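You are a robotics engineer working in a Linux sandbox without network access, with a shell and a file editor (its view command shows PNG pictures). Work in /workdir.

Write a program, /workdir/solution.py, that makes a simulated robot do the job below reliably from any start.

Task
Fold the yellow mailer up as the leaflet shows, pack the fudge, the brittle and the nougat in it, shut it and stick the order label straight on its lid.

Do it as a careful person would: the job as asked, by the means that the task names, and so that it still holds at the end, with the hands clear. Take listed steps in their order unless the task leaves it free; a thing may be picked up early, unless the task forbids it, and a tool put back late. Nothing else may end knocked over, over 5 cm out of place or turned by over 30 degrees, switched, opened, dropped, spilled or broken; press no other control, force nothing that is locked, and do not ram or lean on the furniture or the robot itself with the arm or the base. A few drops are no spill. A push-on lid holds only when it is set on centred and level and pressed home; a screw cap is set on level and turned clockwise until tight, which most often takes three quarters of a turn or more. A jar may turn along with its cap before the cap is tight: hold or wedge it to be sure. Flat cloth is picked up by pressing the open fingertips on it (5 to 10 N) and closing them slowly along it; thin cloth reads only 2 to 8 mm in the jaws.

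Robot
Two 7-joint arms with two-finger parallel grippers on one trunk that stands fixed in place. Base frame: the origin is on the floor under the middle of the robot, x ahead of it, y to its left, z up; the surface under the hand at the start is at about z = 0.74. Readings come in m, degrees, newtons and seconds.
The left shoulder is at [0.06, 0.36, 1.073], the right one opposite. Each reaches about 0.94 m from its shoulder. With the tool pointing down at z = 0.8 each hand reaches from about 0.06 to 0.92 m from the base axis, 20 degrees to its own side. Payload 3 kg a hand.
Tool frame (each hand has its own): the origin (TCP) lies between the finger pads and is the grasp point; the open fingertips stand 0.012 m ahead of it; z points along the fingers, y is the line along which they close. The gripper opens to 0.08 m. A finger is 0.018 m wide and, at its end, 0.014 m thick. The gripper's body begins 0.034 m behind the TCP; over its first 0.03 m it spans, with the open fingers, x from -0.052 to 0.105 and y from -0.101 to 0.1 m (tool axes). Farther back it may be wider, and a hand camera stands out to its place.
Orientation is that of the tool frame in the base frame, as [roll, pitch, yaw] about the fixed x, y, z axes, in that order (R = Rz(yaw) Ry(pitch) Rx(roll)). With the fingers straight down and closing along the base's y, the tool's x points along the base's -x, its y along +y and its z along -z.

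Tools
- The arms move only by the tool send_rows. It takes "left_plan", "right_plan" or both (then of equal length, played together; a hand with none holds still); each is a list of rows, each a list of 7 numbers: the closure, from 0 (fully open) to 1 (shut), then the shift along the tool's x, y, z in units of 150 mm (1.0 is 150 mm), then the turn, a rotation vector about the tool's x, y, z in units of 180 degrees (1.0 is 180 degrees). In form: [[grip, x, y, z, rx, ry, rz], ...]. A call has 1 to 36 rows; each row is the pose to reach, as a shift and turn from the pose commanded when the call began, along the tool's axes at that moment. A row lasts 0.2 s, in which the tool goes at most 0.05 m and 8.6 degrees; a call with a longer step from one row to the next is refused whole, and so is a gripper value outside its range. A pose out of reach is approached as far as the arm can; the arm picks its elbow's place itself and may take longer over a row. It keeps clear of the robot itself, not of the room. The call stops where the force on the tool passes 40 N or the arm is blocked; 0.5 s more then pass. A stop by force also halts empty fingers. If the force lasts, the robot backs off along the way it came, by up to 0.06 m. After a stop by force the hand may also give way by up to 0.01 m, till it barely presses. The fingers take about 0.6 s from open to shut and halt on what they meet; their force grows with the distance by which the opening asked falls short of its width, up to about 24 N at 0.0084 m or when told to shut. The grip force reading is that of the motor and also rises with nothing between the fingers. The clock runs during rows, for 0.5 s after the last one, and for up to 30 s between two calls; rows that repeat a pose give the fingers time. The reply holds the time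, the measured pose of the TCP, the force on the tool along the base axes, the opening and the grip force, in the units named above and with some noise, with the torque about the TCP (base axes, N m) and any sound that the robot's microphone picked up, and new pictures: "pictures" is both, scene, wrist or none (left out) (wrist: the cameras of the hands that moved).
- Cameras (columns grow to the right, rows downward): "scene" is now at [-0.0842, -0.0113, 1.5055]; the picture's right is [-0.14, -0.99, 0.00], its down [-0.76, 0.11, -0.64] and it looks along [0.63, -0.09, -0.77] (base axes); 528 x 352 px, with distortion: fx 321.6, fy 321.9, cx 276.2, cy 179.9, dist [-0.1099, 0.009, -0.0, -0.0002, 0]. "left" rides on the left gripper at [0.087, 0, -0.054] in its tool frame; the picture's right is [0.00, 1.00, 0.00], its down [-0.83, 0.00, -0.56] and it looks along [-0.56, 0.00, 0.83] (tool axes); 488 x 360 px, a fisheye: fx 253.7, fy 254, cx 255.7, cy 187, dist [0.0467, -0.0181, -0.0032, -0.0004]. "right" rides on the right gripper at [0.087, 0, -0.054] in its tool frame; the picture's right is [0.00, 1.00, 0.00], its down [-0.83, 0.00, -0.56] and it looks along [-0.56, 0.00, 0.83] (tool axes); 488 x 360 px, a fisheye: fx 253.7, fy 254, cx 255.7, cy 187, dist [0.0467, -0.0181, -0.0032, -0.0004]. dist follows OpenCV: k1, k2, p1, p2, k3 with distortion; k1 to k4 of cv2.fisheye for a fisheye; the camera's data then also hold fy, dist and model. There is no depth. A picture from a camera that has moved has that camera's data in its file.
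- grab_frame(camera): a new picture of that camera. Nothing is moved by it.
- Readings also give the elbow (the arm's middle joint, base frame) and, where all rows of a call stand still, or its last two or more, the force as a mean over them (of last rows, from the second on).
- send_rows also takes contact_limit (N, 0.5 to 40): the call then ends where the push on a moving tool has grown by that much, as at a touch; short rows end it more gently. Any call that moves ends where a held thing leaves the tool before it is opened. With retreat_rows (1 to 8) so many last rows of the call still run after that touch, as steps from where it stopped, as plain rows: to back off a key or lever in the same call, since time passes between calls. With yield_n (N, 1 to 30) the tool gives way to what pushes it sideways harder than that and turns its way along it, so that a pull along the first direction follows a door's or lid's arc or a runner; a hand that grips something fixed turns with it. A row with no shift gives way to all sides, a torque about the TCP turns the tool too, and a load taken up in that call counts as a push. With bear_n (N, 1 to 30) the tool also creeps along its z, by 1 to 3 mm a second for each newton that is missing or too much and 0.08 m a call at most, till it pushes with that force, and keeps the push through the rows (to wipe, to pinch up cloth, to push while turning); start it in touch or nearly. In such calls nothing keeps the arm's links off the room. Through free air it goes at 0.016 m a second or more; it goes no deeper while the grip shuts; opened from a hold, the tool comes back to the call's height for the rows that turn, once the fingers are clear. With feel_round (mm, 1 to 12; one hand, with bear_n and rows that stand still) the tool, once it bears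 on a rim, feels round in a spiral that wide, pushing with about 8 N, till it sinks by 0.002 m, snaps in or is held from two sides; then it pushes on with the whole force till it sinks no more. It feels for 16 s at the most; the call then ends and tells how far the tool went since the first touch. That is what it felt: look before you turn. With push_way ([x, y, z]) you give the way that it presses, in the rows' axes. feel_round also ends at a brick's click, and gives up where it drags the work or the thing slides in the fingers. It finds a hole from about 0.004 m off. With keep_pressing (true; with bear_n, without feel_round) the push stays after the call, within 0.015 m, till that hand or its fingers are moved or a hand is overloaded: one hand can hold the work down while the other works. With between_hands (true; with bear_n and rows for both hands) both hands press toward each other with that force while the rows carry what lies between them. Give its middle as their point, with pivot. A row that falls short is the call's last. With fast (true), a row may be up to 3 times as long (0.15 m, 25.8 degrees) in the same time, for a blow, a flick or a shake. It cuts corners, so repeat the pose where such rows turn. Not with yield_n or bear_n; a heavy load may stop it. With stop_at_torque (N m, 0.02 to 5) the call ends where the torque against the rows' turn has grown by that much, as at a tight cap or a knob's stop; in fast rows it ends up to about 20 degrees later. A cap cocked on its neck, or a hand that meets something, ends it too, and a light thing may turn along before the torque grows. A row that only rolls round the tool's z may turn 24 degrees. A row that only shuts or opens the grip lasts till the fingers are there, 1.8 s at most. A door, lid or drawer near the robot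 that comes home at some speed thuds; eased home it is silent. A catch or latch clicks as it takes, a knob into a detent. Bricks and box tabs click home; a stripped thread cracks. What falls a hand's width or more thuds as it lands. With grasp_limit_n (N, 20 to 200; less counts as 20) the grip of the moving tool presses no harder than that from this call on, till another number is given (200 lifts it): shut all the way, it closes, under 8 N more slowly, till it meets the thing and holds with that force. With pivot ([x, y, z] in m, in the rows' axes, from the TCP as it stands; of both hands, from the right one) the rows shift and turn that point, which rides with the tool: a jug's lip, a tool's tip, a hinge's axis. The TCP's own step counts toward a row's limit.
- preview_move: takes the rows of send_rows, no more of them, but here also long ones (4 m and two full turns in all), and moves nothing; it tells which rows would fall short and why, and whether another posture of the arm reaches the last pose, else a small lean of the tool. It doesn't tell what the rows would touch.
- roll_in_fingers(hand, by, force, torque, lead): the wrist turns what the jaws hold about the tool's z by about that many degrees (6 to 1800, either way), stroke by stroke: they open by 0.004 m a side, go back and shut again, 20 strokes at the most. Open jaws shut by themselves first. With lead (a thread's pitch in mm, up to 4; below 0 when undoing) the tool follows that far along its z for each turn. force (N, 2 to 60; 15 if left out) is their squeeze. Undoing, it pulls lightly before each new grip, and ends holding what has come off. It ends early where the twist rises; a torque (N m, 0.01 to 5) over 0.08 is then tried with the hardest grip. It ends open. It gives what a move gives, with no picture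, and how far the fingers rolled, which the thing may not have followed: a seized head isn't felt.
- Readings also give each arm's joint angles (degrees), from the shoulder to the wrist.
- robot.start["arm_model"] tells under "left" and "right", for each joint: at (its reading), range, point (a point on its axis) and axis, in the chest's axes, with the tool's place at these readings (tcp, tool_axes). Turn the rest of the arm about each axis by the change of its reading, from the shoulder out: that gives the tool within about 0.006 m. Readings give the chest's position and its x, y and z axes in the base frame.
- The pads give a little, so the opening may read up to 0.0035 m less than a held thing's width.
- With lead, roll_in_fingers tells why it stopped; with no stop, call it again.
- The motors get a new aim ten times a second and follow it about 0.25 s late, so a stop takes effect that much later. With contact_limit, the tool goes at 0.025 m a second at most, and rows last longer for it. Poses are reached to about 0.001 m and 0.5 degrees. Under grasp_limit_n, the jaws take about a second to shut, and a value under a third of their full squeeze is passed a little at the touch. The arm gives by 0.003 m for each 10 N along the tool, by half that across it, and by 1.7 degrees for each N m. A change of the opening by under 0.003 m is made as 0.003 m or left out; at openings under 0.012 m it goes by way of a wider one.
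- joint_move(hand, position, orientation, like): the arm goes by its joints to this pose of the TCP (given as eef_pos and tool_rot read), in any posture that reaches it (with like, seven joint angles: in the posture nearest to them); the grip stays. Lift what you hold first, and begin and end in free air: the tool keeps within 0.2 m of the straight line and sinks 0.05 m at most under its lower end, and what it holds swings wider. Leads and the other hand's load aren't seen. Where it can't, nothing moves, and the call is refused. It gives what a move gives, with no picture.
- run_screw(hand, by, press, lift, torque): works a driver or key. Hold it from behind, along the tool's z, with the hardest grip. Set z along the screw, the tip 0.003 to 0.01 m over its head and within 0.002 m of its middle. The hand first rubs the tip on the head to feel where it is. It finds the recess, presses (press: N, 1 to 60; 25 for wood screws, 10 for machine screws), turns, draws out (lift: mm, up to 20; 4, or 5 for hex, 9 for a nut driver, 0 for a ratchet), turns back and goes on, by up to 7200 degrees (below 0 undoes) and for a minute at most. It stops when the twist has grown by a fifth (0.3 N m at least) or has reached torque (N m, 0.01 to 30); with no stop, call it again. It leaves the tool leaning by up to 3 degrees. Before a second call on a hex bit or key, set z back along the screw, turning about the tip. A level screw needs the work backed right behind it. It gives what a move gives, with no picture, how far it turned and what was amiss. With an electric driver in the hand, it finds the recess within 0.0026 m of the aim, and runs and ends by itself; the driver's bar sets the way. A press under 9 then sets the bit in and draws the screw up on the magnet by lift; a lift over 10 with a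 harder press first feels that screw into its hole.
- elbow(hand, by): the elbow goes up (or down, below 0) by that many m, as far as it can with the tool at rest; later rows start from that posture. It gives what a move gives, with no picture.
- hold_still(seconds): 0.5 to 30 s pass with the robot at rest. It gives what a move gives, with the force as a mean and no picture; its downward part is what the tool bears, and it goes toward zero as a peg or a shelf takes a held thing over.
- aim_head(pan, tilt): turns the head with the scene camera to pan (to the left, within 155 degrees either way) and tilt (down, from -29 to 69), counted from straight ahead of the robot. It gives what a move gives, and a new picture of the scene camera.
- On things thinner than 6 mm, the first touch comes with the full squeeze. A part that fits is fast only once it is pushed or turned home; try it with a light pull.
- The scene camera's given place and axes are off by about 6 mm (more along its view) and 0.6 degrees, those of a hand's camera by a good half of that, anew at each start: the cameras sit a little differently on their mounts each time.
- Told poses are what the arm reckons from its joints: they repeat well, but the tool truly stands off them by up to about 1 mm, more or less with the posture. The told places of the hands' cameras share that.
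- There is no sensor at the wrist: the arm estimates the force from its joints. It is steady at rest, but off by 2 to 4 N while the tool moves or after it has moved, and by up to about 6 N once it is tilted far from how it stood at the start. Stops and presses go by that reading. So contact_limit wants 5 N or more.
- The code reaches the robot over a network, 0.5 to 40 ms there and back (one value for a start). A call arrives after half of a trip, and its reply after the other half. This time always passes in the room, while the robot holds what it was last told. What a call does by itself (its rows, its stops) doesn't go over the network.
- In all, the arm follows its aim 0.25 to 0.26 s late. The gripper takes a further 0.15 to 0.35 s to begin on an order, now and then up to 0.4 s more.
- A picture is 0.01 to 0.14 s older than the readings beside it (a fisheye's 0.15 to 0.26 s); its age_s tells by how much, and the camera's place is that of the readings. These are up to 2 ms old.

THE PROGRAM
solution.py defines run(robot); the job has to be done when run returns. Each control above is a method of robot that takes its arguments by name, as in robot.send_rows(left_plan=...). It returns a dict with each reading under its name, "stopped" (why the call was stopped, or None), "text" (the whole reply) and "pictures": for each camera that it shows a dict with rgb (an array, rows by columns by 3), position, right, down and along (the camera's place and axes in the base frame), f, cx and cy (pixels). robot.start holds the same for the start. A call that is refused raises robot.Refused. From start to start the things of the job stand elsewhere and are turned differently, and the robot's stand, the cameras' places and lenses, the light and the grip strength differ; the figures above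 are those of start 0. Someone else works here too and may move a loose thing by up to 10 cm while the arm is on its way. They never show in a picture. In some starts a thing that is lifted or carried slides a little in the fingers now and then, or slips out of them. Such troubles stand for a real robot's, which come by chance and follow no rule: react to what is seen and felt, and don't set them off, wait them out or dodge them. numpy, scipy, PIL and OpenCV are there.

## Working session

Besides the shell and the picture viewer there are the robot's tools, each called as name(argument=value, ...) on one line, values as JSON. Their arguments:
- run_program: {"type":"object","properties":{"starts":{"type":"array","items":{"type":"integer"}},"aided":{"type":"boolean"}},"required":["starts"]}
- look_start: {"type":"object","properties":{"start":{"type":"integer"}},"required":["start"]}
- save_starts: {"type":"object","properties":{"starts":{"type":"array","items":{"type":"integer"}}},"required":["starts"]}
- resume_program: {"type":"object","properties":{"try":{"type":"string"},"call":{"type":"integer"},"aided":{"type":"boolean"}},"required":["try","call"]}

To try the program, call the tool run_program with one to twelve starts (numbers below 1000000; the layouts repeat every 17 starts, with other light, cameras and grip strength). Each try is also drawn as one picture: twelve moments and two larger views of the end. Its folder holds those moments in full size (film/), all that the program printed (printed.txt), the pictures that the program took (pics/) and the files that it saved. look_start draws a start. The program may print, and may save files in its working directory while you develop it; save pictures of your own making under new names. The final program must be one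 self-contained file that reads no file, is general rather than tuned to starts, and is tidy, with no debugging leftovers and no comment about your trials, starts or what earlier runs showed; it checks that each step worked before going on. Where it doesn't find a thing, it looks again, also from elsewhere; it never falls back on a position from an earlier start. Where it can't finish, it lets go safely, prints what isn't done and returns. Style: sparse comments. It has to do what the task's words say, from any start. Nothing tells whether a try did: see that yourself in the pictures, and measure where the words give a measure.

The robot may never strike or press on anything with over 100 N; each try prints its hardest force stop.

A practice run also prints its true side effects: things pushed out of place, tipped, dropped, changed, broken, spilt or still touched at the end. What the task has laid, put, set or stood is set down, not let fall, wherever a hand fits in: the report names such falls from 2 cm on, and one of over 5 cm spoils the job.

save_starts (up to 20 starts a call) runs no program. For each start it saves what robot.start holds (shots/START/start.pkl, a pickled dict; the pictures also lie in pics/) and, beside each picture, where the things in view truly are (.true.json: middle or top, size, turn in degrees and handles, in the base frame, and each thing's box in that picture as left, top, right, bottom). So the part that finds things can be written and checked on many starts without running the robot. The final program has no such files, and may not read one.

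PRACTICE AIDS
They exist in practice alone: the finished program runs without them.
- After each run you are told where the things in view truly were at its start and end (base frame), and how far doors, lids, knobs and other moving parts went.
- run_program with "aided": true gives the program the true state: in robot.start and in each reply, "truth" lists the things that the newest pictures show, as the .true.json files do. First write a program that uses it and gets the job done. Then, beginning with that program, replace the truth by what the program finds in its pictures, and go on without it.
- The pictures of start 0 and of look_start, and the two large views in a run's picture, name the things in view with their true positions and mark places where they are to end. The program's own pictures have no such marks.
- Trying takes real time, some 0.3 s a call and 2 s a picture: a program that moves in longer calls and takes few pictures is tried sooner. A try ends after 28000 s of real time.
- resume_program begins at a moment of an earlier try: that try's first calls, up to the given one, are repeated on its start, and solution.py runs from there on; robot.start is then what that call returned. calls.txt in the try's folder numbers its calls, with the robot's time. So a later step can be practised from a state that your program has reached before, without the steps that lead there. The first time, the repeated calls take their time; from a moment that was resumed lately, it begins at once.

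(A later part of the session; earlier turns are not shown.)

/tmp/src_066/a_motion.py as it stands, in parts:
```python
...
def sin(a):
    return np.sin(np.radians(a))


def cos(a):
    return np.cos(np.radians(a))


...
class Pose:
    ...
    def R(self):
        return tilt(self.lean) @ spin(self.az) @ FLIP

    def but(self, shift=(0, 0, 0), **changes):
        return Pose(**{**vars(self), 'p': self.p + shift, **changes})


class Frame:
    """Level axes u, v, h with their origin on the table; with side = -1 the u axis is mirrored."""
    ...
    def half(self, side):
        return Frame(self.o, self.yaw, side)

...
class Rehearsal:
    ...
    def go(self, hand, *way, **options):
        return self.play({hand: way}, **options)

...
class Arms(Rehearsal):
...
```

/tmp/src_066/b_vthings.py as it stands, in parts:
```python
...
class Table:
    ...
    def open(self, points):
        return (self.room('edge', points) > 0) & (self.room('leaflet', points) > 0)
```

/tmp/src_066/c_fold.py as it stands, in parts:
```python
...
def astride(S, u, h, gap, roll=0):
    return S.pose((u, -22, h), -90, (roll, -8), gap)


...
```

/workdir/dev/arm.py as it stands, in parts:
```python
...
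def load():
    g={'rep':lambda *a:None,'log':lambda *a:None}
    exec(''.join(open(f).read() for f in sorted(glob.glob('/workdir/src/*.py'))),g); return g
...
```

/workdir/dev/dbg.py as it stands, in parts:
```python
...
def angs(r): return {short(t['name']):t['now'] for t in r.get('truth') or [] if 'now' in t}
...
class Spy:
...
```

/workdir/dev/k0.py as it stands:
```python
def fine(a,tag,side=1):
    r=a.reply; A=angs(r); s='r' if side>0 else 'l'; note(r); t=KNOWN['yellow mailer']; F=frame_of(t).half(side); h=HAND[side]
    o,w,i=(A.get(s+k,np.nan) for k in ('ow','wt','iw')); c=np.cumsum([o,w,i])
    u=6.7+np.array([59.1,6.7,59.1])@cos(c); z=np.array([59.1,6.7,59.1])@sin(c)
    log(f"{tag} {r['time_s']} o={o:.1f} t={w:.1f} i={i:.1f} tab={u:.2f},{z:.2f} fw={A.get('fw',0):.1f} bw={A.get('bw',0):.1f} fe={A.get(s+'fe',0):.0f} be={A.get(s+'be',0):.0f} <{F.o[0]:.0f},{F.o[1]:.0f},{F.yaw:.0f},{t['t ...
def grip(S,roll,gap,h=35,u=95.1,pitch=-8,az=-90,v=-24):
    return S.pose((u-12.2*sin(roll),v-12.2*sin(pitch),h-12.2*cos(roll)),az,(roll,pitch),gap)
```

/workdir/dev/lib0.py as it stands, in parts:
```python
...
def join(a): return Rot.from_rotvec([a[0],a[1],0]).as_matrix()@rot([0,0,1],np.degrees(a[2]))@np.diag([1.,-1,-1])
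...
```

```bash
cd /workdir; cat $(ls -d runs/*_start9 | tail -1)/log.txt | cut -c1-200
```

```text
down 354.0 o=87.6 t=79.4 i=68.2 tab=-31.08,12.03 fw=89.3 bw=91.4 fe=89 be=89 <567,74,-86,0> [82,-23,34] F[1.1,0.8,2.8] g41.8/2
near 355.3 o=90.3 t=69.0 i=106.4 tab=-4.31,2.53 fw=89.3 bw=91.3 fe=90 be=90 <567,75,-86,0> [94,-23,34] F[-0.2,-1.3,0.7] g14.7/6
STOP stopped in row 2 (right hand): the held thing left the tool; the commanded pose is now the measured one off 1 356.1 riw=111 llw=5 rwt=69 lbe=-21 <570,72 y-88 t1>  L[-127,56,141] F[-0.3,3.7,-0.4] 
12.5 357.7 o=89.7 t=69.2 i=106.4 tab=-4.08,2.61 fw=89.2 bw=91.4 fe=90 be=90 <568,71,-87,0> [94,-24,35] F[0.8,0.2,0.0] g12.6/1
roll-2.0 358.4 o=89.7 t=69.5 i=106.4 tab=-3.79,2.55 fw=89.2 bw=91.4 fe=90 be=90 <568,71,-87,0> [94,-23,35] F[0.7,0.8,-0.2] g12.8/2
roll-3.5 359.1 o=89.7 t=69.5 i=106.4 tab=-3.79,2.55 fw=89.2 bw=91.4 fe=90 be=90 <568,72,-86,0> [94,-25,35] F[1.0,1.1,0.0] g13.2/3
roll-5.0 359.8 o=89.7 t=69.5 i=106.5 tab=-3.69,2.54 fw=89.2 bw=91.4 fe=90 be=90 <568,71,-87,0> [94,-24,35] F[0.8,0.9,1.0] g13.7/4
roll-6.5 360.6 o=89.8 t=69.5 i=107.9 tab=-2.25,2.44 fw=89.2 bw=91.4 fe=90 be=90 <568,71,-86,0> [94,-25,35] F[2.2,-0.7,2.7] g13.2/3
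roll-8.0 361.3 o=89.8 t=69.5 i=108.4 tab=-1.73,2.42 fw=89.2 bw=91.4 fe=90 be=90 <568,72,-86,0> [94,-25,35] F[-0.1,0.8,1.3] g13.4/4
roll-9.5 362.0 o=89.9 t=69.3 i=109.2 tab=-1.11,2.40 fw=89.2 bw=91.4 fe=90 be=90 <568,72,-86,0> [94,-25,35] F[1.1,0.2,2.1] g13.4/4
roll-11.0 362.7 o=90.0 t=69.3 i=110.5 tab=0.23,2.37 fw=89.2 bw=91.4 fe=90 be=90 <568,72,-86,0> [94,-25,35] F[0.8,0.9,0.9] g13.0/3
roll-12.5 363.4 o=90.0 t=69.2 i=110.8 tab=0.44,2.38 fw=89.2 bw=91.4 fe=90 be=90 <568,73,-86,0> [95,-25,35] F[0.2,0.9,1.6] g13.2/3
roll-14.0 364.1 o=90.0 t=69.2 i=110.8 tab=0.44,2.38 fw=89.2 bw=91.4 fe=90 be=90 <568,72,-87,0> [95,-24,35] F[-0.2,-0.1,1.4] g13.7/5
roll-15.5 364.8 o=90.0 t=69.1 i=110.9 tab=0.44,2.39 fw=89.2 bw=91.4 fe=90 be=90 <568,72,-86,0> [94,-26,35] F[0.2,0.2,1.8] g14.1/6
roll-17.0 366.2 o=90.0 t=69.1 i=110.9 tab=0.44,2.39 fw=89.2 bw=91.4 fe=90 be=90 <568,72,-86,0> [94,-25,35] F[0.8,-0.3,0.2] g14.7/9
roll-18.5 366.9 o=90.0 t=69.1 i=110.9 tab=0.44,2.39 fw=89.2 bw=91.4 fe=90 be=90 <568,72,-87,0> [94,-23,36] F[0.7,0.3,0.2] g14.9/9
roll-20.0 368.1 o=90.0 t=68.8 i=111.2 tab=0.45,2.42 fw=89.2 bw=91.4 fe=90 be=90 <568,72,-87,0> [94,-24,35] F[0.8,0.2,0.8] g15.5/13
roll-21.5 369.4 o=90.1 t=69.0 i=111.0 tab=0.44,2.39 fw=89.2 bw=91.4 fe=90 be=90 <568,72,-87,0> [95,-23,36] F[-1.4,-0.3,1.4] g15.8/14
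roll-23.0 370.1 o=90.1 t=69.3 i=110.8 tab=0.53,2.36 fw=89.2 bw=91.4 fe=90 be=90 <568,72,-86,0> [94,-25,36] F[1.3,0.9,3.2] g16.4/16
roll-24.5 370.9 o=90.4 t=69.9 i=110.1 tab=0.39,2.26 fw=89.2 bw=91.3 fe=90 be=90 <568,71,-87,0> [94,-23,36] F[-0.1,0.2,3.9] g16.8/17
roll-26.0 371.6 o=90.4 t=73.0 i=107.2 tab=0.49,1.92 fw=89.2 bw=91.3 fe=90 be=90 <568,71,-87,1> [94,-23,36] F[0.2,0.9,3.8] g17.2/18
back-26.0 372.3 o=90.4 t=73.3 i=106.8 tab=0.37,1.88 fw=89.2 bw=91.3 fe=90 be=90 <568,71,-87,0> [94,-23,36] F[-0.1,1.0,3.6] g17.2/19
back-23.0 373.0 o=90.4 t=69.0 i=111.0 tab=0.43,2.36 fw=89.2 bw=91.3 fe=90 be=90 <568,71,-87,0> [94,-23,36] F[1.3,-0.2,2.2] g16.6/16
back-20.0 373.7 o=90.4 t=68.8 i=111.2 tab=0.44,2.38 fw=89.2 bw=91.3 fe=90 be=90 <568,71,-87,0> [94,-24,36] F[1.5,0.4,1.9] g15.3/13
back-17.0 374.4 o=90.4 t=68.8 i=111.2 tab=0.44,2.38 fw=89.2 bw=91.3 fe=90 be=90 <568,71,-87,1> [94,-24,36] F[1.0,-0.1,0.9] g14.3/10
back-14.0 375.7 o=90.4 t=68.9 i=111.1 tab=0.43,2.37 fw=89.2 bw=91.3 fe=90 be=90 <568,72,-86,0> [94,-25,35] F[0.1,-0.2,1.3] g13.4/5
STOP stopped in row 1 (right hand): the held thing left the tool; the commanded pose is now the measured one off 1 377.0 riw=112 llw=3 rwt=68 lbe=-21 <567,72 y-87 t1>  L[-126,61,141] F[-0.6,3.5,-0.6] 
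back-11.0 377.0 o=90.4 t=68.0 i=112.0 tab=0.47,2.47 fw=89.2 bw=91.3 fe=90 be=90 <567,72,-87,1> [94,-23,35] F[0.8,-1.5,2.3] g11.8/28
back-8.0 377.7 o=90.4 t=67.6 i=112.3 tab=0.38,2.51 fw=89.2 bw=91.3 fe=90 be=90 <568,72,-87,1> [94,-24,36] F[-0.4,-1.0,2.7] g10.5/28
back-5.0 378.4 o=90.4 t=67.5 i=112.5 tab=0.49,2.52 fw=89.2 bw=91.3 fe=90 be=90 <568,72,-87,1> [95,-24,35] F[0.8,-0.7,2.6] g9.9/28
back-2.0 379.9 o=89.7 t=69.5 i=107.1 tab=-3.07,2.50 fw=89.1 bw=91.4 fe=90 be=90 <567,71,-86,0> [94,-24,35] F[1.0,0.0,0.2] g12.6/2
back1.0 380.6 o=89.7 t=68.7 i=106.9 tab=-4.06,2.66 fw=89.1 bw=91.4 fe=90 be=90 <567,72,-86,0> [94,-24,35] F[0.7,0.1,1.8] g12.6/1
press 382.1 o=89.7 t=69.6 i=106.5 tab=-3.59,2.53 fw=89.1 bw=91.4 fe=90 be=90 <567,72,-86,0> [94,-24,32] F[2.5,-1.1,12] g12.6/1
```

```bash
cd /workdir; cat > dev/k1.py <<'E'
def run(robot):
    robot=Spy(robot); a=Arms(robot); a.aim['left'].gap=0; a.aim['right'].gap=44
    S=Frame((570,72,740),-88).half(1); hand='right'
    a.go(hand, astride(S, 82, 22, 42, -7), step=6); fine(a,'down')
    a.go(hand, *[astride(S, 100.5 - gap / 2, 22, gap, -7) for gap in (35, 28, 21, 16)]); fine(a,'near')
    a.go(hand, *[grip(S,0,12.5)]*5); fine(a,'12.5')
    a.go(hand, grip(S,-5,12.5)); fine(a,'-5')
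    a.go(hand, grip(S,-5,12.5,25),step=1.6,patience=1); fine(a,'press')
    for roll in np.arange(-6,-27,-1):
        a.go(hand, grip(S,roll,12.5,25),patience=1); fine(a,f'roll{roll}')
        if a.clicks: break
    a.go(hand, grip(S,roll,12.5,22),step=1.6,patience=1); fine(a,'press')
E
./mk dev/k0.py dev/k1.py
```

```text
(no output)
```

resume_program(try="066_start9", call=235, aided=true)

```text
start 9: the program ran to its end; ended at 379 s after 27 calls; force stops 0; side effects: sw box right side is still touched; sw box right inner is still touched; sw box left dust is still touched; picture: runs/068_start9/film.png
truly, at the start (base frame, m): yellow mailer middle [0.629, -0.001, 0.741], turned -172.0 degrees; fudge middle [0.499, 0.239, 0.748], turned 129.0 degrees; yellow mailer inside top [0.629, -0.005, 0.743], turned -172.0 degrees; brittle middle [0.656, 0.316, 0.748], turned -70.0 degrees; nougat middle [0.496, 0.387, 0.748], turned 102.0 degrees; order label middle [0.46, -0.359, 0.815], turned -112.0 degrees; yellow mailer right back ear middle [0.522, -0.105, 0.741], turned to 0.0 degrees (shut 90.0, open 0.0); yellow mailer right lid wing middle [0.547, -0.192, 0.741], turned to 0.0 degrees (shut 90.0, open 0.0); yellow mailer right outer wall middle [0.502, -0.02, 0.741], turned to -0.0 degrees (shut 90.0, open 0.0); yellow mailer back wall middle [0.642, -0.089, 0.741], turned to -0.0 degrees (shut 90.0, open 0.0); yellow mailer right wall top middle [0.469, -0.025, 0.741], turned to 0.0 degrees (shut 90.0, open 0.0); yellow mailer right inner wall middle [0.437, -0.029, 0.741], turned to 0.0 degrees (shut 90.0, open 0.0); yellow mailer lid middle [0.654, -0.175, 0.741], turned to -0.0 degrees (shut 90.0, open 0.0); yellow mailer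 right front ear middle [0.496, 0.068, 0.741], turned to -0.0 degrees (shut 90.0, open 0.0); yellow mailer tuck flap middle [0.666, -0.257, 0.741], turned to -0.0 degrees (shut 90.0, open 0.0); yellow mailer front wall middle [0.616, 0.086, 0.741], turned to 0.0 degrees (shut 90.0, open 0.0)
truly, at the end (base frame, m): yellow mailer middle [0.569, 0.073, 0.741], turned -86.0 degrees; fudge middle [0.42, 0.476, 0.748], turned 129.0 degrees; yellow mailer inside top [0.573, 0.073, 0.743], turned -86.0 degrees; brittle middle [0.66, 0.418, 0.748], turned -68.0 degrees; nougat middle [0.496, 0.387, 0.748], turned 102.0 degrees; order label middle [0.46, -0.359, 0.815], turned -112.0 degrees; yellow mailer right front ear middle [0.542, -0.024, 0.77], turned to 89.9 degrees (shut 90.0, open 0.0); yellow mailer right inner wall middle [0.575, -0.018, 0.773], turned to 105.4 degrees (shut 90.0, open 0.0); yellow mailer right outer wall middle [0.575, -0.025, 0.771], turned to 90.4 degrees (shut 90.0, open 0.0); yellow mailer left lid wing middle [0.609, 0.185, 0.858], turned to 3.4 degrees (shut 90.0, open 0.0); yellow mailer right wall top middle [0.575, -0.021, 0.801], turned to 74.8 degrees (shut 90.0, open 0.0); yellow mailer front wall middle [0.509, 0.069, 0.771], turned to 89.3 degrees (shut 90.0, open 0.0); yellow mailer left back ear middle [0.628, 0.197, 0.77], turned to -20.6 degrees (shut 90.0, open 0.0); yellow mailer right lid wing middle [0.625, -0.032, 0.859], turned to -0.1 degrees (shut 90.0, open 0.0); yellow mailer back wall middle [0.627, 0.077, 0.771], turned to 91.3 degrees (shut 90.0, open 0.0); yellow mailer lid middle [0.618, 0.076, 0.857], turned to 6.9 degrees (shut 90.0, open 0.0)
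truly, parts that move: yellow mailer right back ear turns from 90 (shut) to 0 (open) degrees: 0 at the start, 0 to 0 on the way, 0 at the end; yellow mailer right lid wing turns from 90 (shut) to 0 (open) degrees: 0 at the start, -0.2 to 0 on the way, -0.1 at the end; yellow mailer right outer wall turns from 90 (shut) to 0 (open) degrees: -0 at the start, -0 to 90.4 on the way, 90.4 at the end; yellow mailer back wall turns from 90 (shut) to 0 (open) degrees: -0 at the start, -0 to 91.5 on the way, 91.3 at the end; yellow mailer right wall top turns from 90 (shut) to 0 (open) degrees: 0 at the start, 0 to 79.4 on the way, 74.8 at the end; yellow mailer right inner wall turns from 90 (shut) to 0 (open) degrees: 0 at the start, 0 to 110.7 on the way, 105.4 at the end; yellow mailer lid turns from 90 (shut) to 0 (open) degrees: -0 at the start, -0 to 6.9 on the way, 6.9 at the end; yellow mailer right front ear turns from 90 (shut) to 0 (open) degrees: -0 at the start, -0 to 90 on the way, 89.9 at the end
```

```bash
cd /workdir; cat $(ls -d runs/*_start9 | tail -1)/log.txt | cut -c1-200
```

```text
down 353.8 o=87.6 t=79.4 i=68.4 tab=-30.91,11.91 fw=89.3 bw=91.4 fe=89 be=0 <567,74,-86,0> [82,-23,34] F[0.8,0.3,2.8] g41.6/1
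near 355.6 o=89.5 t=69.3 i=104.8 tab=-5.62,2.79 fw=89.2 bw=91.3 fe=90 be=0 <568,74,-86,0> [93,-25,34] F[-0.3,-1.3,2.4] g16.4/2
12.5 357.1 o=89.9 t=68.8 i=109.3 tab=-1.50,2.47 fw=89.2 bw=91.4 fe=90 be=0 <568,72,-86,0> [95,-25,34] F[0.4,0.5,-0.3] g11.1/2
-5 357.9 o=89.9 t=69.2 i=109.7 tab=-0.69,2.40 fw=89.2 bw=91.4 fe=90 be=0 <568,72,-86,0> [95,-25,34] F[0.2,0.5,0.7] g11.8/3
press 359.8 o=89.9 t=69.5 i=109.8 tab=-0.29,2.36 fw=89.2 bw=91.4 fe=90 be=0 <568,72,-86,0> [95,-25,32] F[5.0,-3.1,18] g11.5/3
roll-6 360.6 o=90.0 t=70.2 i=109.9 tab=0.50,2.27 fw=89.2 bw=91.4 fe=90 be=0 <568,72,-86,0> [94,-24,32] F[7.1,-3.4,20] g11.3/2
roll-7 361.2 o=90.0 t=70.2 i=109.8 tab=0.40,2.27 fw=89.2 bw=91.4 fe=90 be=0 <568,72,-86,0> [94,-24,32] F[5.5,-3.0,18] g11.5/2
roll-8 362.0 o=90.0 t=70.1 i=109.9 tab=0.40,2.28 fw=89.2 bw=91.4 fe=90 be=0 <568,73,-86,0> [95,-24,32] F[3.6,-2.1,16] g11.8/3
roll-9 362.7 o=90.0 t=70.1 i=109.9 tab=0.40,2.28 fw=89.2 bw=91.4 fe=90 be=0 <568,73,-86,0> [95,-24,32] F[4.3,-0.9,15] g12.0/4
roll-10 363.4 o=90.0 t=70.1 i=110.0 tab=0.50,2.28 fw=89.2 bw=91.4 fe=90 be=0 <568,73,-86,0> [95,-24,32] F[3.1,-2.4,15] g12.4/5
roll-11 364.1 o=90.0 t=70.0 i=110.0 tab=0.40,2.29 fw=89.2 bw=91.4 fe=90 be=0 <568,73,-86,0> [95,-24,32] F[4.6,-1.9,16] g12.6/6
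roll-12 365.5 o=90.0 t=69.4 i=110.6 tab=0.43,2.36 fw=89.2 bw=91.4 fe=90 be=0 <568,73,-86,0> [95,-24,32] F[2.2,-1.0,16] g12.6/28
roll-13 366.7 o=90.0 t=69.4 i=110.7 tab=0.53,2.36 fw=89.2 bw=91.4 fe=90 be=0 <568,73,-86,0> [95,-24,32] F[3.3,-1.9,16] g12.6/25
roll-14 367.4 o=90.0 t=69.7 i=110.4 tab=0.52,2.32 fw=89.2 bw=91.4 fe=90 be=0 <568,73,-86,0> [95,-24,32] F[4.0,-1.2,16] g12.6/25
roll-15 368.8 o=90.0 t=69.7 i=110.3 tab=0.42,2.32 fw=89.2 bw=91.4 fe=90 be=0 <568,73,-86,0> [94,-24,31] F[1.5,-1.1,14] g13.9/6
roll-16 370.1 o=90.0 t=69.7 i=110.3 tab=0.42,2.32 fw=89.2 bw=91.4 fe=90 be=0 <568,73,-86,0> [94,-24,31] F[1.4,-0.2,14] g14.3/8
roll-17 370.8 o=90.0 t=69.7 i=110.4 tab=0.52,2.32 fw=89.2 bw=91.4 fe=90 be=0 <568,73,-86,0> [94,-24,31] F[0.8,-1.0,14] g14.7/9
roll-18 371.5 o=90.0 t=69.6 i=110.5 tab=0.52,2.34 fw=89.2 bw=91.4 fe=90 be=0 <568,73,-86,0> [94,-24,31] F[0.8,-0.3,12] g14.7/10
roll-19 372.2 o=90.0 t=69.6 i=110.5 tab=0.52,2.34 fw=89.2 bw=91.4 fe=90 be=0 <568,73,-86,0> [94,-24,31] F[1.9,0.3,13] g15.1/11
roll-20 373.4 o=90.0 t=69.5 i=110.5 tab=0.42,2.35 fw=89.2 bw=91.4 fe=90 be=0 <568,73,-86,0> [94,-24,31] F[2.8,-0.7,14] g15.5/15
roll-21 374.1 o=90.0 t=69.6 i=110.5 tab=0.52,2.34 fw=89.2 bw=91.4 fe=90 be=0 <568,73,-86,0> [94,-24,31] F[3.1,-0.9,14] g15.8/15
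roll-22 374.8 o=90.1 t=69.7 i=110.4 tab=0.52,2.31 fw=89.2 bw=91.4 fe=90 be=0 <568,73,-86,0> [94,-24,30] F[2.8,-1.6,14] g16.2/16
roll-23 375.6 o=90.1 t=69.7 i=110.3 tab=0.41,2.31 fw=89.2 bw=91.4 fe=90 be=0 <568,73,-86,0> [94,-24,30] F[3.8,-2.1,15] g16.4/18
roll-24 376.3 o=90.4 t=70.8 i=109.3 tab=0.46,2.16 fw=89.2 bw=91.3 fe=90 be=0 <569,73,-86,0> [94,-25,30] F[2.8,-1.4,13] g16.8/18
roll-25 377.0 o=90.4 t=72.7 i=107.4 tab=0.39,1.95 fw=89.2 bw=91.3 fe=90 be=0 <569,73,-86,0> [94,-25,30] F[2.9,-1.2,10] g17.0/20
roll-26 377.7 o=90.4 t=74.3 i=105.9 tab=0.44,1.77 fw=89.2 bw=91.3 fe=90 be=0 <569,73,-86,0> [94,-25,30] F[2.7,-1.0,10] g17.4/20
press 378.6 o=90.4 t=74.8 i=105.4 tab=0.43,1.71 fw=89.3 bw=91.3 fe=90 be=0 <569,73,-86,0> [94,-25,30] F[4.2,-3.1,18] g17.4/20
```

```bash
cd /workdir; python - <<'E'
import pickle,glob,numpy as np
for s in (1,8,13,15,16):
    out=[]
    for f in sorted(glob.glob(f'runs/066_start{s}/look*.pkl')):
        d=pickle.load(open(f,'rb')); A=d['fresh']
        for k in 'rl':
            if all(k+n in A for n in('ow','wt','iw')) and A[k+'wt']>80 and A[k+'iw']>80:
                c=np.radians(np.cumsum([A[k+n] for n in('ow','wt','iw')])); L=np.array([59.1,6.7,59.1])
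                x=(k,*[A[k+n] for n in('ow','wt','iw')],round(6.7+L@np.cos(c),2),round(L@np.sin(c),2))
                if x not in out: out.append(x)
    print(s,*[' '.join(map(str,x))+' |' for x in out[:6]])
E
grep -n "tab\|slot" src/b_vision.py | head; sed -n 1,60p src/b_vision.py
```

```text
1 r 89.5 90.0 89.3 -0.72 0.07 | r 89.5 90.0 89.4 -0.62 0.07 | r 89.5 89.9 89.4 -0.72 0.08 | l 89.5 88.8 90.5 -0.72 0.21 | r 89.7 90.4 90.1 0.52 -0.01 | l 89.5 88.7 90.6 -0.72 0.22 |
8 r 89.5 88.2 91.1 -0.72 0.28 | l 89.5 91.1 88.2 -0.72 -0.06 | r 89.9 88.5 91.9 0.42 0.19 | l 89.9 91.7 88.8 0.52 -0.19 | l 89.8 91.8 88.6 0.42 -0.19 | r 89.5 87.2 92.1 -0.71 0.4 |
13 r 89.5 88.8 90.5 -0.72 0.21 | l 89.5 91.2 88.1 -0.72 -0.07 | r 89.8 89.5 90.9 0.41 0.08 | l 90.0 92.2 88.2 0.42 -0.26 | l 89.9 92.5 88.0 0.52 -0.28 | r 89.5 88.2 91.1 -0.72 0.28 |
15 r 89.5 88.5 90.8 -0.72 0.24 | r 89.5 88.5 90.9 -0.61 0.24 | r 89.5 88.4 90.9 -0.72 0.26 | l 89.5 89.9 89.4 -0.72 0.08 | r 89.7 88.7 91.7 0.42 0.19 | l 89.9 90.4 90.0 0.41 -0.03 |
16 r 89.5 91.4 87.9 -0.72 -0.09 | l 89.5 90.9 88.4 -0.72 -0.04 | r 89.8 92.3 88.2 0.52 -0.25 | l 89.9 92.0 88.4 0.42 -0.22 | l 89.7 92.3 88.2 0.52 -0.23 | r 89.5 90.9 88.4 -0.72 -0.04 |
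77:    """A picture, balanced on the table's blue. `mount` is its camera's shift, turn and edge bias against what is told."""
85:        table = cool >= 0.7 * np.percentile(np.r_[cool[cool > 0.03], 0.1], 70)
86:        self.rgb = rgb * np.float32((100, 126, 160) / np.median(rgb[table], 0)) if table.mean() > 0.03 else rgb
175:    """The nearby place at which the mailer covers the most yellow and the least table."""


def rectangle(u0, u1, v0, v1):
    return [(u0, v0), (u1, v0), (u1, v1), (u0, v1)]


def dieline():
    """Each panel of the flat mailer: the panel it hangs on, a point and the axis of its crease, its outline."""
    ear = np.array([(95, 61), (145, 61), (149, 65), (149, 99), (124, 114), (95, 115.5)])
    wing = np.array([(87, 120), (100, 123), (112, 132), (125, 150), (135, 168), (135, 207), (87, 224)])
    corner = np.array([(81, 232.7), (81, 266), (79, 274), (73, 282), (62, 285.5)])
    notch = [(10 * cos(t), 10 * sin(t) - 117.3) for t in range(180, -1, -45)]
    panels = {'floor': (None, (0, 0), (1, 0), rectangle(-98.3, 98.3, -58.9, 58.9)),
              'front': ('floor', (0, -58.9), (-1, 0), [(-95, -58.9), (-95, -117.3), *notch, (95, -117.3), (95, -58.9)]),
              'back': ('floor', (0, 58.9), (1, 0), rectangle(-95, 95, 58.9, 118.4)),
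              'lid': ('back', (0, 118.4), (1, 0), rectangle(-87, 87, 118.4, 232.7)),
              'flap': ('lid', (0, 232.7), (1, 0), [*corner, *corner[::-1] * (-1, 1)])}
    for side in (1, -1):
        for name, parent, u, shape in (
                ('front ear', 'front', 94.9, ear * (1, -1)), ('back ear', 'back', 94.9, ear), ('wing', 'lid', 87, wing),
                ('outer', 'floor', 98.3, rectangle(98.3, 157.4, -60, 60)),
                ('top', ('outer', side), 157.4, rectangle(157.4, 164.1, -56, 56)),
                ('inner', ('top', side), 164.1, [(164.1, -56), (222, -53), (222, 53), (164.1, 56)])):
            panels[name, side] = parent, (side * u, 0), (0, -side), np.array(shape) * (side, 1)
    return panels


def rim(shape, step=6):
    """Points along an outline, and the outward normal at each."""
    a = np.c_[shape, np.zeros(len(shape))]
    b = np.roll(a, -1, 0)
    sense = np.sign(np.cross(a, b)[:, 2].sum())
    points, normals = [], []
    for p, q in zip(a, b):
        n = int(np.ceil(np.linalg.norm(q - p) / step))
        points += list(p + np.arange(n)[:, None] / n * (q - p))
        normals += [sense * np.cross(q - p, (0, 0, 1)) / np.linalg.norm(q - p)] * n
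    return np.array(points), np.array(normals)


PANELS = dieline()
RIMS = {name: rim(panel[3]) for name, panel in PANELS.items()}
CARD = 2.8


class Mailer:
    """Where the mailer's floor lies and how far each crease is folded."""

    def __init__(self, frame, folds=None):
        self.frame, self.folds = frame, {**dict.fromkeys(list(PANELS)[1:], 0.), **(folds or {})}

    def but(self, frame=None, folds=None):
        return Mailer(frame or self.frame, {**self.folds, **(folds or {})})

    def faces(self):
        """Per panel its outline, the outward normals and the normal of its face, in the room."""
        placed, faces = {None: (self.frame.R, self.frame.world((0, 0, CARD / 2)))}, []
        for name, (parent, point, axis, _) in PANELS.items():
            R, origin = placed[parent]
            fold, point = turn(self.folds.get(name, 0) * np.array([*axis, 0])), np.array([*point, 0])
```

```bash
cd /workdir; for r in 040 041 047; do echo "-- $r"; grep -B7 -A3 click runs/${r}_start9/log.txt | head -13 | sed -E 's/ (lfe|lbe|llw|rlw|rfe|rbe|low|lwt|liw|fw|bw)=-?[0-9.]+//g; s/\[6[0-9]+,[^]]*\]//; s/L\[[^]]*\] F\[[^]]*\] g[0-9.\/]+//' | cut -c1-150; done; echo -- 048;  grep -B5 -A2 click runs/048_start9/log.txt | head -9 | sed -E 's/ (lfe|lbe|llw|rlw|rfe|rbe|row|rwt|riw|fw|bw)=-?[0-9.]+//g; s/\[6[0-9]+,[^]]*\]//; s/R\[[^]]*\] F\[[^]]*\] g[0-9.\/]+//' | cut -c1-150
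```

```text
-- 040
stops so far: 1, the hardest at 40 N
h18 198.9 row=90 riw=107 rwt=72    R[94.5,-24.8,30.0] F[-0.2,-0.6,0.7] g24.4/0  
['stops so far: 1, the hardest at 40 N']
h16 199.7 row=90 riw=108 rwt=72    R[94.3,-24.2,29.9] F[-0.2,-0.5,4.1] g24.4/0  
['stops so far: 1, the hardest at 40 N']
h14 200.4 riw=102 row=90 rwt=77    R[93.7,-23.7,29.1] F[-0.7,-3.0,6.4] g24.4/0  
['stops so far: 1, the hardest at 40 N']
h12 201.1 riw=99 row=90 rwt=80    R[93.6,-23.7,28.8] F[-0.6,-4.5,9.0] g24.4/0  heard: click, click 
['heard: click, click', 'stops so far: 1, the hardest at 40 N']
h10 201.8 riw=99 row=90 rwt=80    R[93.2,-23.7,28.7] F[0.5,-7.0,14.3] g24.4/0  
['stops so far: 1, the hardest at 40 N']
h8 202.5 riw=94 row=90 rwt=86    R[92.8,-23.8,27.9] F[1.1,-8.6,17.0] g24.4/0  
-- 041
roll5 181.6 riw=119 row=90 rwt=60    R[94.5,-23.2,35.7] F[0.4,-1.6,3.0] g9.9/25  
roll0 182.7 riw=113 row=90 rwt=67    R[94.5,-23.1,35.4] F[2.0,0.6,6.7] g9.2/22  
waited 185.2 riw=113 row=90 rwt=67    R[94.6,-23.1,35.3] F[2.2,0.4,6.8] g9.2/23  
h18 186.1 riw=112 row=90 rwt=67    R[94.5,-23.1,35.3] F[2.9,-3.4,15.0] g9.2/23  
h15 187.1 riw=112 row=90 rwt=68    R[94.4,-23.0,35.2] F[4.0,-5.4,19.6] g9.2/23  
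h12 188.0 riw=108 row=90 rwt=72    R[94.7,-23.2,34.8] F[5.0,-7.9,24.7] g9.2/23  
opened 190.7 riw=106 row=90 rwt=74    R[95.2,-23.6,34.7] F[-0.5,1.9,0.1] g20.4/0  
h10 191.4 riw=94 row=90 rwt=87    R[93.0,-22.6,28.1] F[1.9,-2.7,12.5] g20.4/0  heard: click, click 
h8 192.1 riw=91 row=90 rwt=89    R[92.8,-22.6,27.8] F[3.1,-4.3,18.2] g20.4/0  
up 193.8 rwt=88 riw=91 row=90    R[86.7,-24.2,102.1] F[1.4,1.2,-1.0] g50.4/0  
-- 047
behind! 203.4 riw=47 rwt=67 row=86    R[80.9,-25.7,64.1] F[-0.6,0.6,1.0] g44.1/1  
poked! 206.1 riw=46 rwt=68 row=87 l=10   bw~92  R[81.2,-25.1,64.4] F[-0.3,-0.5,0.9] g43.9/1  
down! 207.8 riw=66 row=88 rwt=80    R[80.4,-26.3,34.4] F[-0.2,0.4,2.6] g44.1/1  
near! 209.0 riw=110 row=90 rwt=69 l=10   bw~92  R[94.5,-25.6,34.4] F[-0.9,0.3,3.3] g12.0/9 stopped in row 5 (right hand): the held thing left the tool
palm 211.8 row=90 riw=109 rwt=70 l=9   bw~91  R[95.3,-25.7,31.9] F[3.9,-2.7,17.5] g14.9/0  
shut! 213.3 row=90 riw=106 rwt=75    R[95.0,-25.9,31.7] F[3.8,-1.2,15.8] g9.5/28  
pressed 214.2 row=90 riw=105 rwt=75    R[95.0,-25.9,31.7] F[4.7,-3.7,23.6] g9.5/28  
opened 215.7 riw=96 row=90 rwt=83    R[94.4,-25.7,30.7] F[-0.2,-0.7,13.1] g20.4/0  heard: click, click 
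home! 216.6 riw=92 row=90 rwt=89    R[94.0,-25.8,30.1] F[-0.1,-2.6,19.1] g20.4/0  
done! 217.7 rwt=89 riw=90 row=90 l=10   bw~92  R[94.3,-27.4,101.3] F[-0.6,0.7,0.2] g30.4/0  
away 219.5 rwt=89 riw=90 row=90 l=10   bw~91  R[94.1,-26.0,101.8] F[-0.3,0.9,-0.3] g30.4/0  
--
flat! 274.1 riw=90 row=90 rwt=89    R[73.9,-59.5,43.1] F[2.0,0.2,5.2] g2.7/28  
-- 048
down! 293.2 liw=48 low=90 lwt=99   L[-82.6,-24.3,34.1] F[1.8,0.7,2.8] g41.4/0   
near! 296.1 liw=108 low=90 lwt=70   L[-94.6,-24.3,36.3] F[-0.4,0.5,0.7] g12.8/4  stopped in row 7 (left hand): the held thing left the tool;  
palm 298.5 liw=107 low=90 lwt=70   L[-94.1,-24.1,31.3] F[-3.7,-3.7,17.2] g12.4/2   
shut! 300.0 low=90 liw=108 lwt=72   L[-94.8,-23.8,31.4] F[-4.9,-3.6,19.9] g9.7/28   
pressed 300.9 low=90 liw=108 lwt=73   L[-94.8,-23.8,31.3] F[-7.6,-4.2,24.5] g9.5/28   
opened 302.4 liw=91 low=90 lwt=89   L[-94.3,-23.7,29.4] F[0.4,0.5,12.8] g20.4/0   heard: click, click 
home! 303.3 liw=91 low=90 lwt=89   L[-93.8,-23.7,29.2] F[-0.3,-1.0,19.1] g20.4/0   
done! 304.4 lwt=89 liw=90 low=90   bw~89 L[-93.1,-24.5,102.5] F[-0.4,1.5,0.7] g30.4/0   
```

```bash
cd /workdir; cat >> dev/k0.py <<'E'
def palm(S,roll,gap,d=0,u=96):
    return grip(S,roll,gap,64.5-d-32.5*cos(roll),u-32.5*sin(roll))
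E
cat > dev/k1.py <<'E'
def run(robot):
    robot=Spy(robot); a=Arms(robot); a.aim['left'].gap=0; a.aim['right'].gap=44
    S=Frame((570,72,740),-88).half(1); hand='right'
    a.go(hand, astride(S, 82, 22, 42, -7), step=6); fine(a,'down')
    a.go(hand, *[grip(S,2,gap,35,102-gap/2) for gap in (35, 28, 21, 16,16,16)]); fine(a,'near')
    a.go(hand, palm(S,2,16,8,95),step=1.6,patience=1); fine(a,'press')
    for roll in np.arange(0,-17,-1.5):
        a.go(hand, palm(S,roll,16,8,95),patience=1); fine(a,f'roll{roll}')
        if a.clicks: break
    a.go(hand, palm(S,roll,16,12,95),step=1.6,patience=1); fine(a,'press')
E
./mk dev/k0.py dev/k1.py
```

```text
(no output)
```

resume_program(try="066_start9", call=235, aided=true)

```text
start 9: the program ran to its end; ended at 367 s after 16 calls; force stops 0; side effects: sw box left dust is still touched; sw box right side is still touched; sw box right inner is still touched; sw box right roll is still touched; picture: runs/069_start9/film.png
truly, at the start (base frame, m): yellow mailer middle [0.629, -0.001, 0.741], turned -172.0 degrees; fudge middle [0.499, 0.239, 0.748], turned 129.0 degrees; yellow mailer inside top [0.629, -0.005, 0.743], turned -172.0 degrees; brittle middle [0.656, 0.316, 0.748], turned -70.0 degrees; nougat middle [0.496, 0.387, 0.748], turned 102.0 degrees; order label middle [0.46, -0.359, 0.815], turned -112.0 degrees; yellow mailer right back ear middle [0.522, -0.105, 0.741], turned to 0.0 degrees (shut 90.0, open 0.0); yellow mailer right lid wing middle [0.547, -0.192, 0.741], turned to 0.0 degrees (shut 90.0, open 0.0); yellow mailer right outer wall middle [0.502, -0.02, 0.741], turned to -0.0 degrees (shut 90.0, open 0.0); yellow mailer back wall middle [0.642, -0.089,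 0.741], turned to -0.0 degrees (shut 90.0, open 0.0); yellow mailer right wall top middle [0.469, -0.025, 0.741], turned to 0.0 degrees (shut 90.0, open 0.0); yellow mailer right inner wall middle [0.437, -0.029, 0.741], turned to 0.0 degrees (shut 90.0, open 0.0); yellow mailer lid middle [0.654, -0.175, 0.741], turned to -0.0 degrees (shut 90.0, open 0.0); yellow mailer right front ear middle [0.496, 0.068, 0.741], turned to -0.0 degrees (shut 90.0, open 0.0); yellow mailer tuck flap middle [0.666, -0.257, 0.741], turned to -0.0 degrees (shut 90.0, open 0.0); yellow mailer front wall middle [0.616, 0.086, 0.741], turned to 0.0 degrees (shut 90.0, open 0.0)
truly, at the end (base frame, m): yellow mailer middle [0.569, 0.063, 0.741], turned -87.0 degrees; fudge middle [0.42, 0.476, 0.748], turned 129.0 degrees; yellow mailer inside top [0.573, 0.063, 0.743], turned -87.0 degrees; brittle middle [0.66, 0.418, 0.748], turned -68.0 degrees; nougat middle [0.496, 0.387, 0.748], turned 102.0 degrees; order label middle [0.46, -0.359, 0.815], turned -112.0 degrees; yellow mailer right front ear middle [0.542, -0.034, 0.77], turned to 90.0 degrees (shut 90.0, open 0.0); yellow mailer right inner wall middle [0.575, -0.026, 0.774], turned to 106.4 degrees (shut 90.0, open 0.0); yellow mailer right outer wall middle [0.575, -0.035, 0.771], turned to 90.4 degrees (shut 90.0, open 0.0); yellow mailer left lid wing middle [0.611, 0.174, 0.858], turned to 3.2 degrees (shut 90.0, open 0.0); yellow mailer right wall top middle [0.575, -0.031, 0.802], turned to 69.0 degrees (shut 90.0, open 0.0); yellow mailer front wall middle [0.51, 0.059, 0.771], turned to 89.2 degrees (shut 90.0, open 0.0); yellow mailer left back ear middle [0.63, 0.186, 0.77], turned to -20.6 degrees (shut 90.0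, open 0.0); yellow mailer right lid wing middle [0.625, -0.043, 0.859], turned to -0.1 degrees (shut 90.0, open 0.0); yellow mailer back wall middle [0.628, 0.066, 0.771], turned to 91.3 degrees (shut 90.0, open 0.0); yellow mailer lid middle [0.619, 0.066, 0.857], turned to 6.7 degrees (shut 90.0, open 0.0)
truly, parts that move: yellow mailer right back ear turns from 90 (shut) to 0 (open) degrees: 0 at the start, 0 to 0 on the way, 0 at the end; yellow mailer right lid wing turns from 90 (shut) to 0 (open) degrees: 0 at the start, -0.1 to 0 on the way, -0.1 at the end; yellow mailer right outer wall turns from 90 (shut) to 0 (open) degrees: -0 at the start, -0 to 90.4 on the way, 90.4 at the end; yellow mailer back wall turns from 90 (shut) to 0 (open) degrees: -0 at the start, -0 to 91.5 on the way, 91.3 at the end; yellow mailer right wall top turns from 90 (shut) to 0 (open) degrees: 0 at the start, 0 to 79.4 on the way, 69 at the end; yellow mailer right inner wall turns from 90 (shut) to 0 (open) degrees: 0 at the start, 0 to 106.4 on the way, 106.4 at the end; yellow mailer lid turns from 90 (shut) to 0 (open) degrees: -0 at the start, -0 to 6.8 on the way, 6.7 at the end; yellow mailer right front ear turns from 90 (shut) to 0 (open) degrees: -0 at the start, -0 to 90 on the way, 90 at the end
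```

```bash
cd /workdir; cat $(ls -d runs/*_start9 | tail -1)/log.txt | cut -c1-200
```

```text
down 354.0 o=87.6 t=79.4 i=68.2 tab=-31.08,12.03 fw=89.3 bw=91.4 fe=89 be=0 <567,74,-86,0> [82,-23,34] F[1.1,0.8,2.8] g41.8/2
near 355.9 o=89.1 t=76.7 i=93.2 tab=-10.14,2.72 fw=89.3 bw=91.3 fe=90 be=0 <567,71,-86,0> [92,-24,34] F[1.0,-1.1,1.0] g16.6/4
press 357.8 o=89.1 t=76.8 i=93.2 tab=-10.05,2.69 fw=89.3 bw=91.3 fe=90 be=0 <567,71,-86,0> [92,-23,31] F[4.3,-4.3,17] g16.8/6
roll0.0 358.5 o=90.4 t=73.9 i=96.1 tab=-10.02,2.64 fw=89.3 bw=91.3 fe=90 be=0 <567,71,-86,0> [92,-23,32] F[0.2,-1.4,16] g16.8/6
roll-1.5 359.2 o=90.3 t=73.9 i=96.1 tab=-10.01,2.67 fw=89.3 bw=91.3 fe=90 be=0 <567,71,-86,0> [91,-23,32] F[-1.4,-0.3,16] g17.0/6
roll-3.0 359.9 o=90.3 t=73.8 i=96.3 tab=-9.91,2.66 fw=89.3 bw=91.3 fe=90 be=0 <567,71,-86,0> [91,-23,32] F[-2.9,-2.5,16] g17.4/7
roll-4.5 360.6 o=90.3 t=73.8 i=96.5 tab=-9.71,2.63 fw=89.3 bw=91.3 fe=90 be=0 <568,70,-86,0> [91,-24,32] F[-4.5,0.4,16] g17.6/8
roll-6.0 361.3 o=89.9 t=73.7 i=97.0 tab=-9.28,2.69 fw=89.2 bw=91.3 fe=90 be=0 <568,70,-86,0> [92,-24,32] F[-5.1,2.2,15] g17.8/8
roll-7.5 362.1 o=90.2 t=73.1 i=97.9 tab=-8.97,2.62 fw=89.2 bw=91.3 fe=90 be=0 <568,69,-86,0> [91,-24,31] F[-5.7,-0.4,16] g18.1/10
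roll-9.0 362.8 o=90.3 t=72.2 i=99.2 tab=-8.53,2.63 fw=89.2 bw=91.3 fe=90 be=0 <569,67,-86,0> [90,-25,31] F[-5.8,0.3,13] g18.3/9
roll-10.5 363.5 o=90.3 t=71.4 i=100.8 tab=-7.68,2.61 fw=89.2 bw=91.3 fe=90 be=0 <569,67,-87,0> [92,-23,31] F[-4.5,2.3,12] g18.3/9
roll-12.0 364.2 o=90.3 t=70.3 i=103.2 tab=-6.31,2.57 fw=89.2 bw=91.3 fe=90 be=0 <569,66,-87,0> [92,-23,31] F[-5.7,-0.2,14] g17.8/9
roll-13.5 364.9 o=90.3 t=69.7 i=104.3 tab=-5.78,2.58 fw=89.2 bw=91.3 fe=90 be=0 <569,66,-87,0> [92,-23,31] F[-5.0,1.8,14] g17.8/8
roll-15.0 365.6 o=90.4 t=69.1 i=105.8 tab=-4.83,2.54 fw=89.2 bw=91.3 fe=90 be=0 <569,63,-87,0> [92,-23,31] F[-1.8,1.2,12] g17.8/8
roll-16.5 366.3 o=90.4 t=69.0 i=106.3 tab=-4.42,2.52 fw=89.2 bw=91.3 fe=90 be=0 <569,63,-87,0> [92,-23,31] F[-3.4,1.4,11] g18.1/8
press 367.4 o=90.4 t=69.0 i=106.4 tab=-4.31,2.51 fw=89.2 bw=91.3 fe=90 be=0 <569,63,-87,0> [92,-23,31] F[0.8,-2.4,21] g17.8/8
```

```bash
cd /workdir; cat > dev/k1.py <<'E'
def off(a):
    A=angs(a.reply); c=np.cumsum([A['row'],A['rwt'],A['riw']]); return 6.7+np.array([59.1,6.7,59.1])@cos(c)
def run(robot):
    robot=Spy(robot); a=Arms(robot); a.aim['left'].gap=0; a.aim['right'].gap=44
    S=Frame((570,72,740),-88).half(1); hand='right'
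    a.go(hand, astride(S, 82, 22, 42, -7), step=6); fine(a,'down')
    a.go(hand, *[grip(S,0,gap,35,102-gap/2) for gap in (35, 28, 21, 17,13,13,13)]); fine(a,'near')
    roll=0
    for goal in (-0.7,-0.25,0.3):
        while off(a)<goal and roll>-20:
            roll-=min(3,max(0.5,(goal-off(a))*1.3)); a.go(hand, grip(S,roll,13)); fine(a,f'roll{roll:.1f}')
        for h in (26,22,19,17):
            a.go(hand, grip(S,roll,13,h),step=1.6,patience=1); fine(a,f'press{h}')
            if a.clicks: return
        a.go(hand, grip(S,roll,13),step=4); fine(a,'up')
E
./mk dev/k0.py dev/k1.py
```

```text
(no output)
```

resume_program(try="066_start9", call=235, aided=true)

```text
start 9: the program ran to its end; ended at 368 s after 14 calls; force stops 0; side effects: sw box right side is still touched; sw box right inner is still touched; sw box left dust is still touched; sw box right roll is still touched; picture: runs/070_start9/film.png
truly, at the start (base frame, m): yellow mailer middle [0.629, -0.001, 0.741], turned -172.0 degrees; fudge middle [0.499, 0.239, 0.748], turned 129.0 degrees; yellow mailer inside top [0.629, -0.005, 0.743], turned -172.0 degrees; brittle middle [0.656, 0.316, 0.748], turned -70.0 degrees; nougat middle [0.496, 0.387, 0.748], turned 102.0 degrees; order label middle [0.46, -0.359, 0.815], turned -112.0 degrees; yellow mailer right back ear middle [0.522, -0.105, 0.741], turned to 0.0 degrees (shut 90.0, open 0.0); yellow mailer right lid wing middle [0.547, -0.192, 0.741], turned to 0.0 degrees (shut 90.0, open 0.0); yellow mailer right outer wall middle [0.502, -0.02, 0.741], turned to -0.0 degrees (shut 90.0, open 0.0); yellow mailer back wall middle [0.642, -0.089, 0.741], turned to -0.0 degrees (shut 90.0, open 0.0); yellow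 mailer right wall top middle [0.469, -0.025, 0.741], turned to 0.0 degrees (shut 90.0, open 0.0); yellow mailer right inner wall middle [0.437, -0.029, 0.741], turned to 0.0 degrees (shut 90.0, open 0.0); yellow mailer lid middle [0.654, -0.175, 0.741], turned to -0.0 degrees (shut 90.0, open 0.0); yellow mailer right front ear middle [0.496, 0.068, 0.741], turned to -0.0 degrees (shut 90.0, open 0.0); yellow mailer tuck flap middle [0.666, -0.257, 0.741], turned to -0.0 degrees (shut 90.0, open 0.0); yellow mailer front wall middle [0.616, 0.086, 0.741], turned to 0.0 degrees (shut 90.0, open 0.0)
truly, at the end (base frame, m): yellow mailer middle [0.568, 0.072, 0.741], turned -86.0 degrees; fudge middle [0.42, 0.476, 0.748], turned 129.0 degrees; yellow mailer inside top [0.572, 0.072, 0.743], turned -86.0 degrees; brittle middle [0.66, 0.418, 0.748], turned -68.0 degrees; nougat middle [0.496, 0.387, 0.748], turned 102.0 degrees; order label middle [0.46, -0.359, 0.815], turned -112.0 degrees; yellow mailer right front ear middle [0.541, -0.025, 0.77], turned to 89.7 degrees (shut 90.0, open 0.0); yellow mailer right inner wall middle [0.574, -0.02, 0.773], turned to 100.3 degrees (shut 90.0, open 0.0); yellow mailer right outer wall middle [0.574, -0.026, 0.771], turned to 90.2 degrees (shut 90.0, open 0.0); yellow mailer left lid wing middle [0.609, 0.183, 0.858], turned to 3.4 degrees (shut 90.0, open 0.0); yellow mailer right wall top middle [0.574, -0.022, 0.801], turned to 80.0 degrees (shut 90.0, open 0.0); yellow mailer front wall middle [0.509, 0.068, 0.771], turned to 89.2 degrees (shut 90.0, open 0.0); yellow mailer left back ear middle [0.628, 0.195, 0.77], turned to -20.6 degrees (shut 90.0, open 0.0); yellow mailer right lid wing middle [0.624, -0.034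, 0.858], turned to -0.1 degrees (shut 90.0, open 0.0); yellow mailer back wall middle [0.626, 0.076, 0.771], turned to 91.3 degrees (shut 90.0, open 0.0); yellow mailer lid middle [0.617, 0.075, 0.857], turned to 6.9 degrees (shut 90.0, open 0.0)
truly, parts that move: yellow mailer right back ear turns from 90 (shut) to 0 (open) degrees: 0 at the start, 0 to 0 on the way, 0 at the end; yellow mailer right lid wing turns from 90 (shut) to 0 (open) degrees: 0 at the start, -0.1 to 0 on the way, -0.1 at the end; yellow mailer right outer wall turns from 90 (shut) to 0 (open) degrees: -0 at the start, -0 to 90.4 on the way, 90.2 at the end; yellow mailer back wall turns from 90 (shut) to 0 (open) degrees: -0 at the start, -0 to 91.5 on the way, 91.3 at the end; yellow mailer right wall top turns from 90 (shut) to 0 (open) degrees: 0 at the start, 0 to 80 on the way, 80 at the end; yellow mailer right inner wall turns from 90 (shut) to 0 (open) degrees: 0 at the start, 0 to 110.4 on the way, 100.3 at the end; yellow mailer lid turns from 90 (shut) to 0 (open) degrees: -0 at the start, -0 to 6.9 on the way, 6.9 at the end; yellow mailer right front ear turns from 90 (shut) to 0 (open) degrees: -0 at the start, -0 to 90 on the way, 89.7 at the end
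```

```bash
cd /workdir; cat $(ls -d runs/*_start9 | tail -1)/log.txt | sed -E 's/fw=.*be=[0-9]+ //' | cut -c1-200
```

```text
down 354.0 o=87.6 t=79.4 i=68.2 tab=-31.08,12.03 <567,74,-86,0> [82,-23,34] F[1.1,0.8,2.8] g41.8/2
near 356.4 o=89.8 t=71.2 i=102.3 tab=-6.32,2.58 <568,70,-86,0> [93,-25,35] F[-0.6,0.3,2.4] g13.9/5
roll-3.0 357.1 o=90.1 t=70.4 i=103.1 tab=-6.31,2.60 <569,70,-86,0> [93,-25,35] F[0.8,-0.4,0.5] g14.7/7
roll-6.0 358.4 o=90.4 t=69.0 i=106.1 tab=-4.62,2.54 <568,70,-86,0> [93,-25,35] F[-0.6,-0.3,3.8] g14.5/6
roll-9.0 359.1 o=90.4 t=68.9 i=106.4 tab=-4.41,2.53 <569,70,-86,0> [93,-25,35] F[0.0,0.6,1.5] g15.1/9
roll-12.0 360.6 o=90.4 t=68.6 i=110.1 tab=-0.90,2.41 <568,71,-87,0> [94,-23,35] F[0.4,0.2,1.4] g13.9/5
roll-12.5 361.2 o=90.4 t=68.6 i=110.2 tab=-0.79,2.41 <568,71,-87,0> [94,-23,35] F[0.2,0.2,1.2] g13.9/5
roll-13.0 362.0 o=90.4 t=68.6 i=110.2 tab=-0.79,2.41 <568,71,-87,0> [94,-23,35] F[-0.1,0.1,1.7] g14.1/6
roll-13.5 362.7 o=90.4 t=68.6 i=110.2 tab=-0.79,2.41 <568,71,-87,0> [94,-24,35] F[0.6,0.8,2.0] g14.1/6
roll-14.0 363.4 o=90.4 t=68.6 i=110.2 tab=-0.79,2.41 <568,71,-87,0> [94,-24,35] F[0.8,0.2,1.7] g14.3/7
roll-14.5 364.1 o=90.4 t=68.6 i=110.2 tab=-0.79,2.41 <568,71,-87,0> [94,-24,35] F[0.9,0.5,1.9] g14.3/7
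roll-15.0 364.8 o=90.3 t=69.6 i=110.4 tab=0.41,2.30 <568,72,-87,0> [95,-23,35] F[0.7,0.4,1.4] g14.1/6
press26 366.5 o=90.3 t=75.0 i=105.2 tab=0.43,1.70 <568,72,-86,0> [94,-24,31] F[1.2,-0.4,10] g14.1/6
press22 367.6 o=90.2 t=80.0 i=100.3 tab=0.41,1.14 <568,72,-86,0> [94,-24,30] F[3.2,-3.0,19] g14.3/6 heard: click, click
```

```bash
cd /workdir; cat > dev/k1.py <<'E'
def run(robot):
    robot=Spy(robot); a=Arms(robot); a.aim['left'].gap=0; a.aim['right'].gap=44
    B=Frame((570,72,740),-88); S=B.half(1); hand='right'
    a.go(hand, astride(S, 82, 22, 42, -7), step=6); fine(a,'down')
    a.go(hand, *[astride(S, 100.5 - gap / 2, 22, gap, -7) for gap in (35, 28, 21, 16)]); fine(a,'near')
    a.go(hand, *[grip(S,0,12.5)]*5); fine(a,'12.5')
    a.go(hand, grip(S,-12,12.5),swing=2); fine(a,'-12')
    a.go(hand, grip(S,-12,12.5,25),step=1.6,patience=1); fine(a,'press')
    a.go(hand, grip(S,-12,12.5),step=4); fine(a,'up')
    p=a.aim['left']
    for d in (10,20,35):
        a.go('left',p.but(B.R@(0,d,0)),step=8); fine(a,f'eased{d}')
    a.go(hand, grip(S,-12,12.5,27),step=1.6,patience=1); fine(a,'press')
    a.go(hand, grip(S,-12,12.5,22),step=1.6,patience=1); fine(a,'press')
    a.go(hand, grip(S,-12,12.5,19),step=1.6,patience=1); fine(a,'press')
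E
./mk dev/k0.py dev/k1.py
```

```text
(no output)
```

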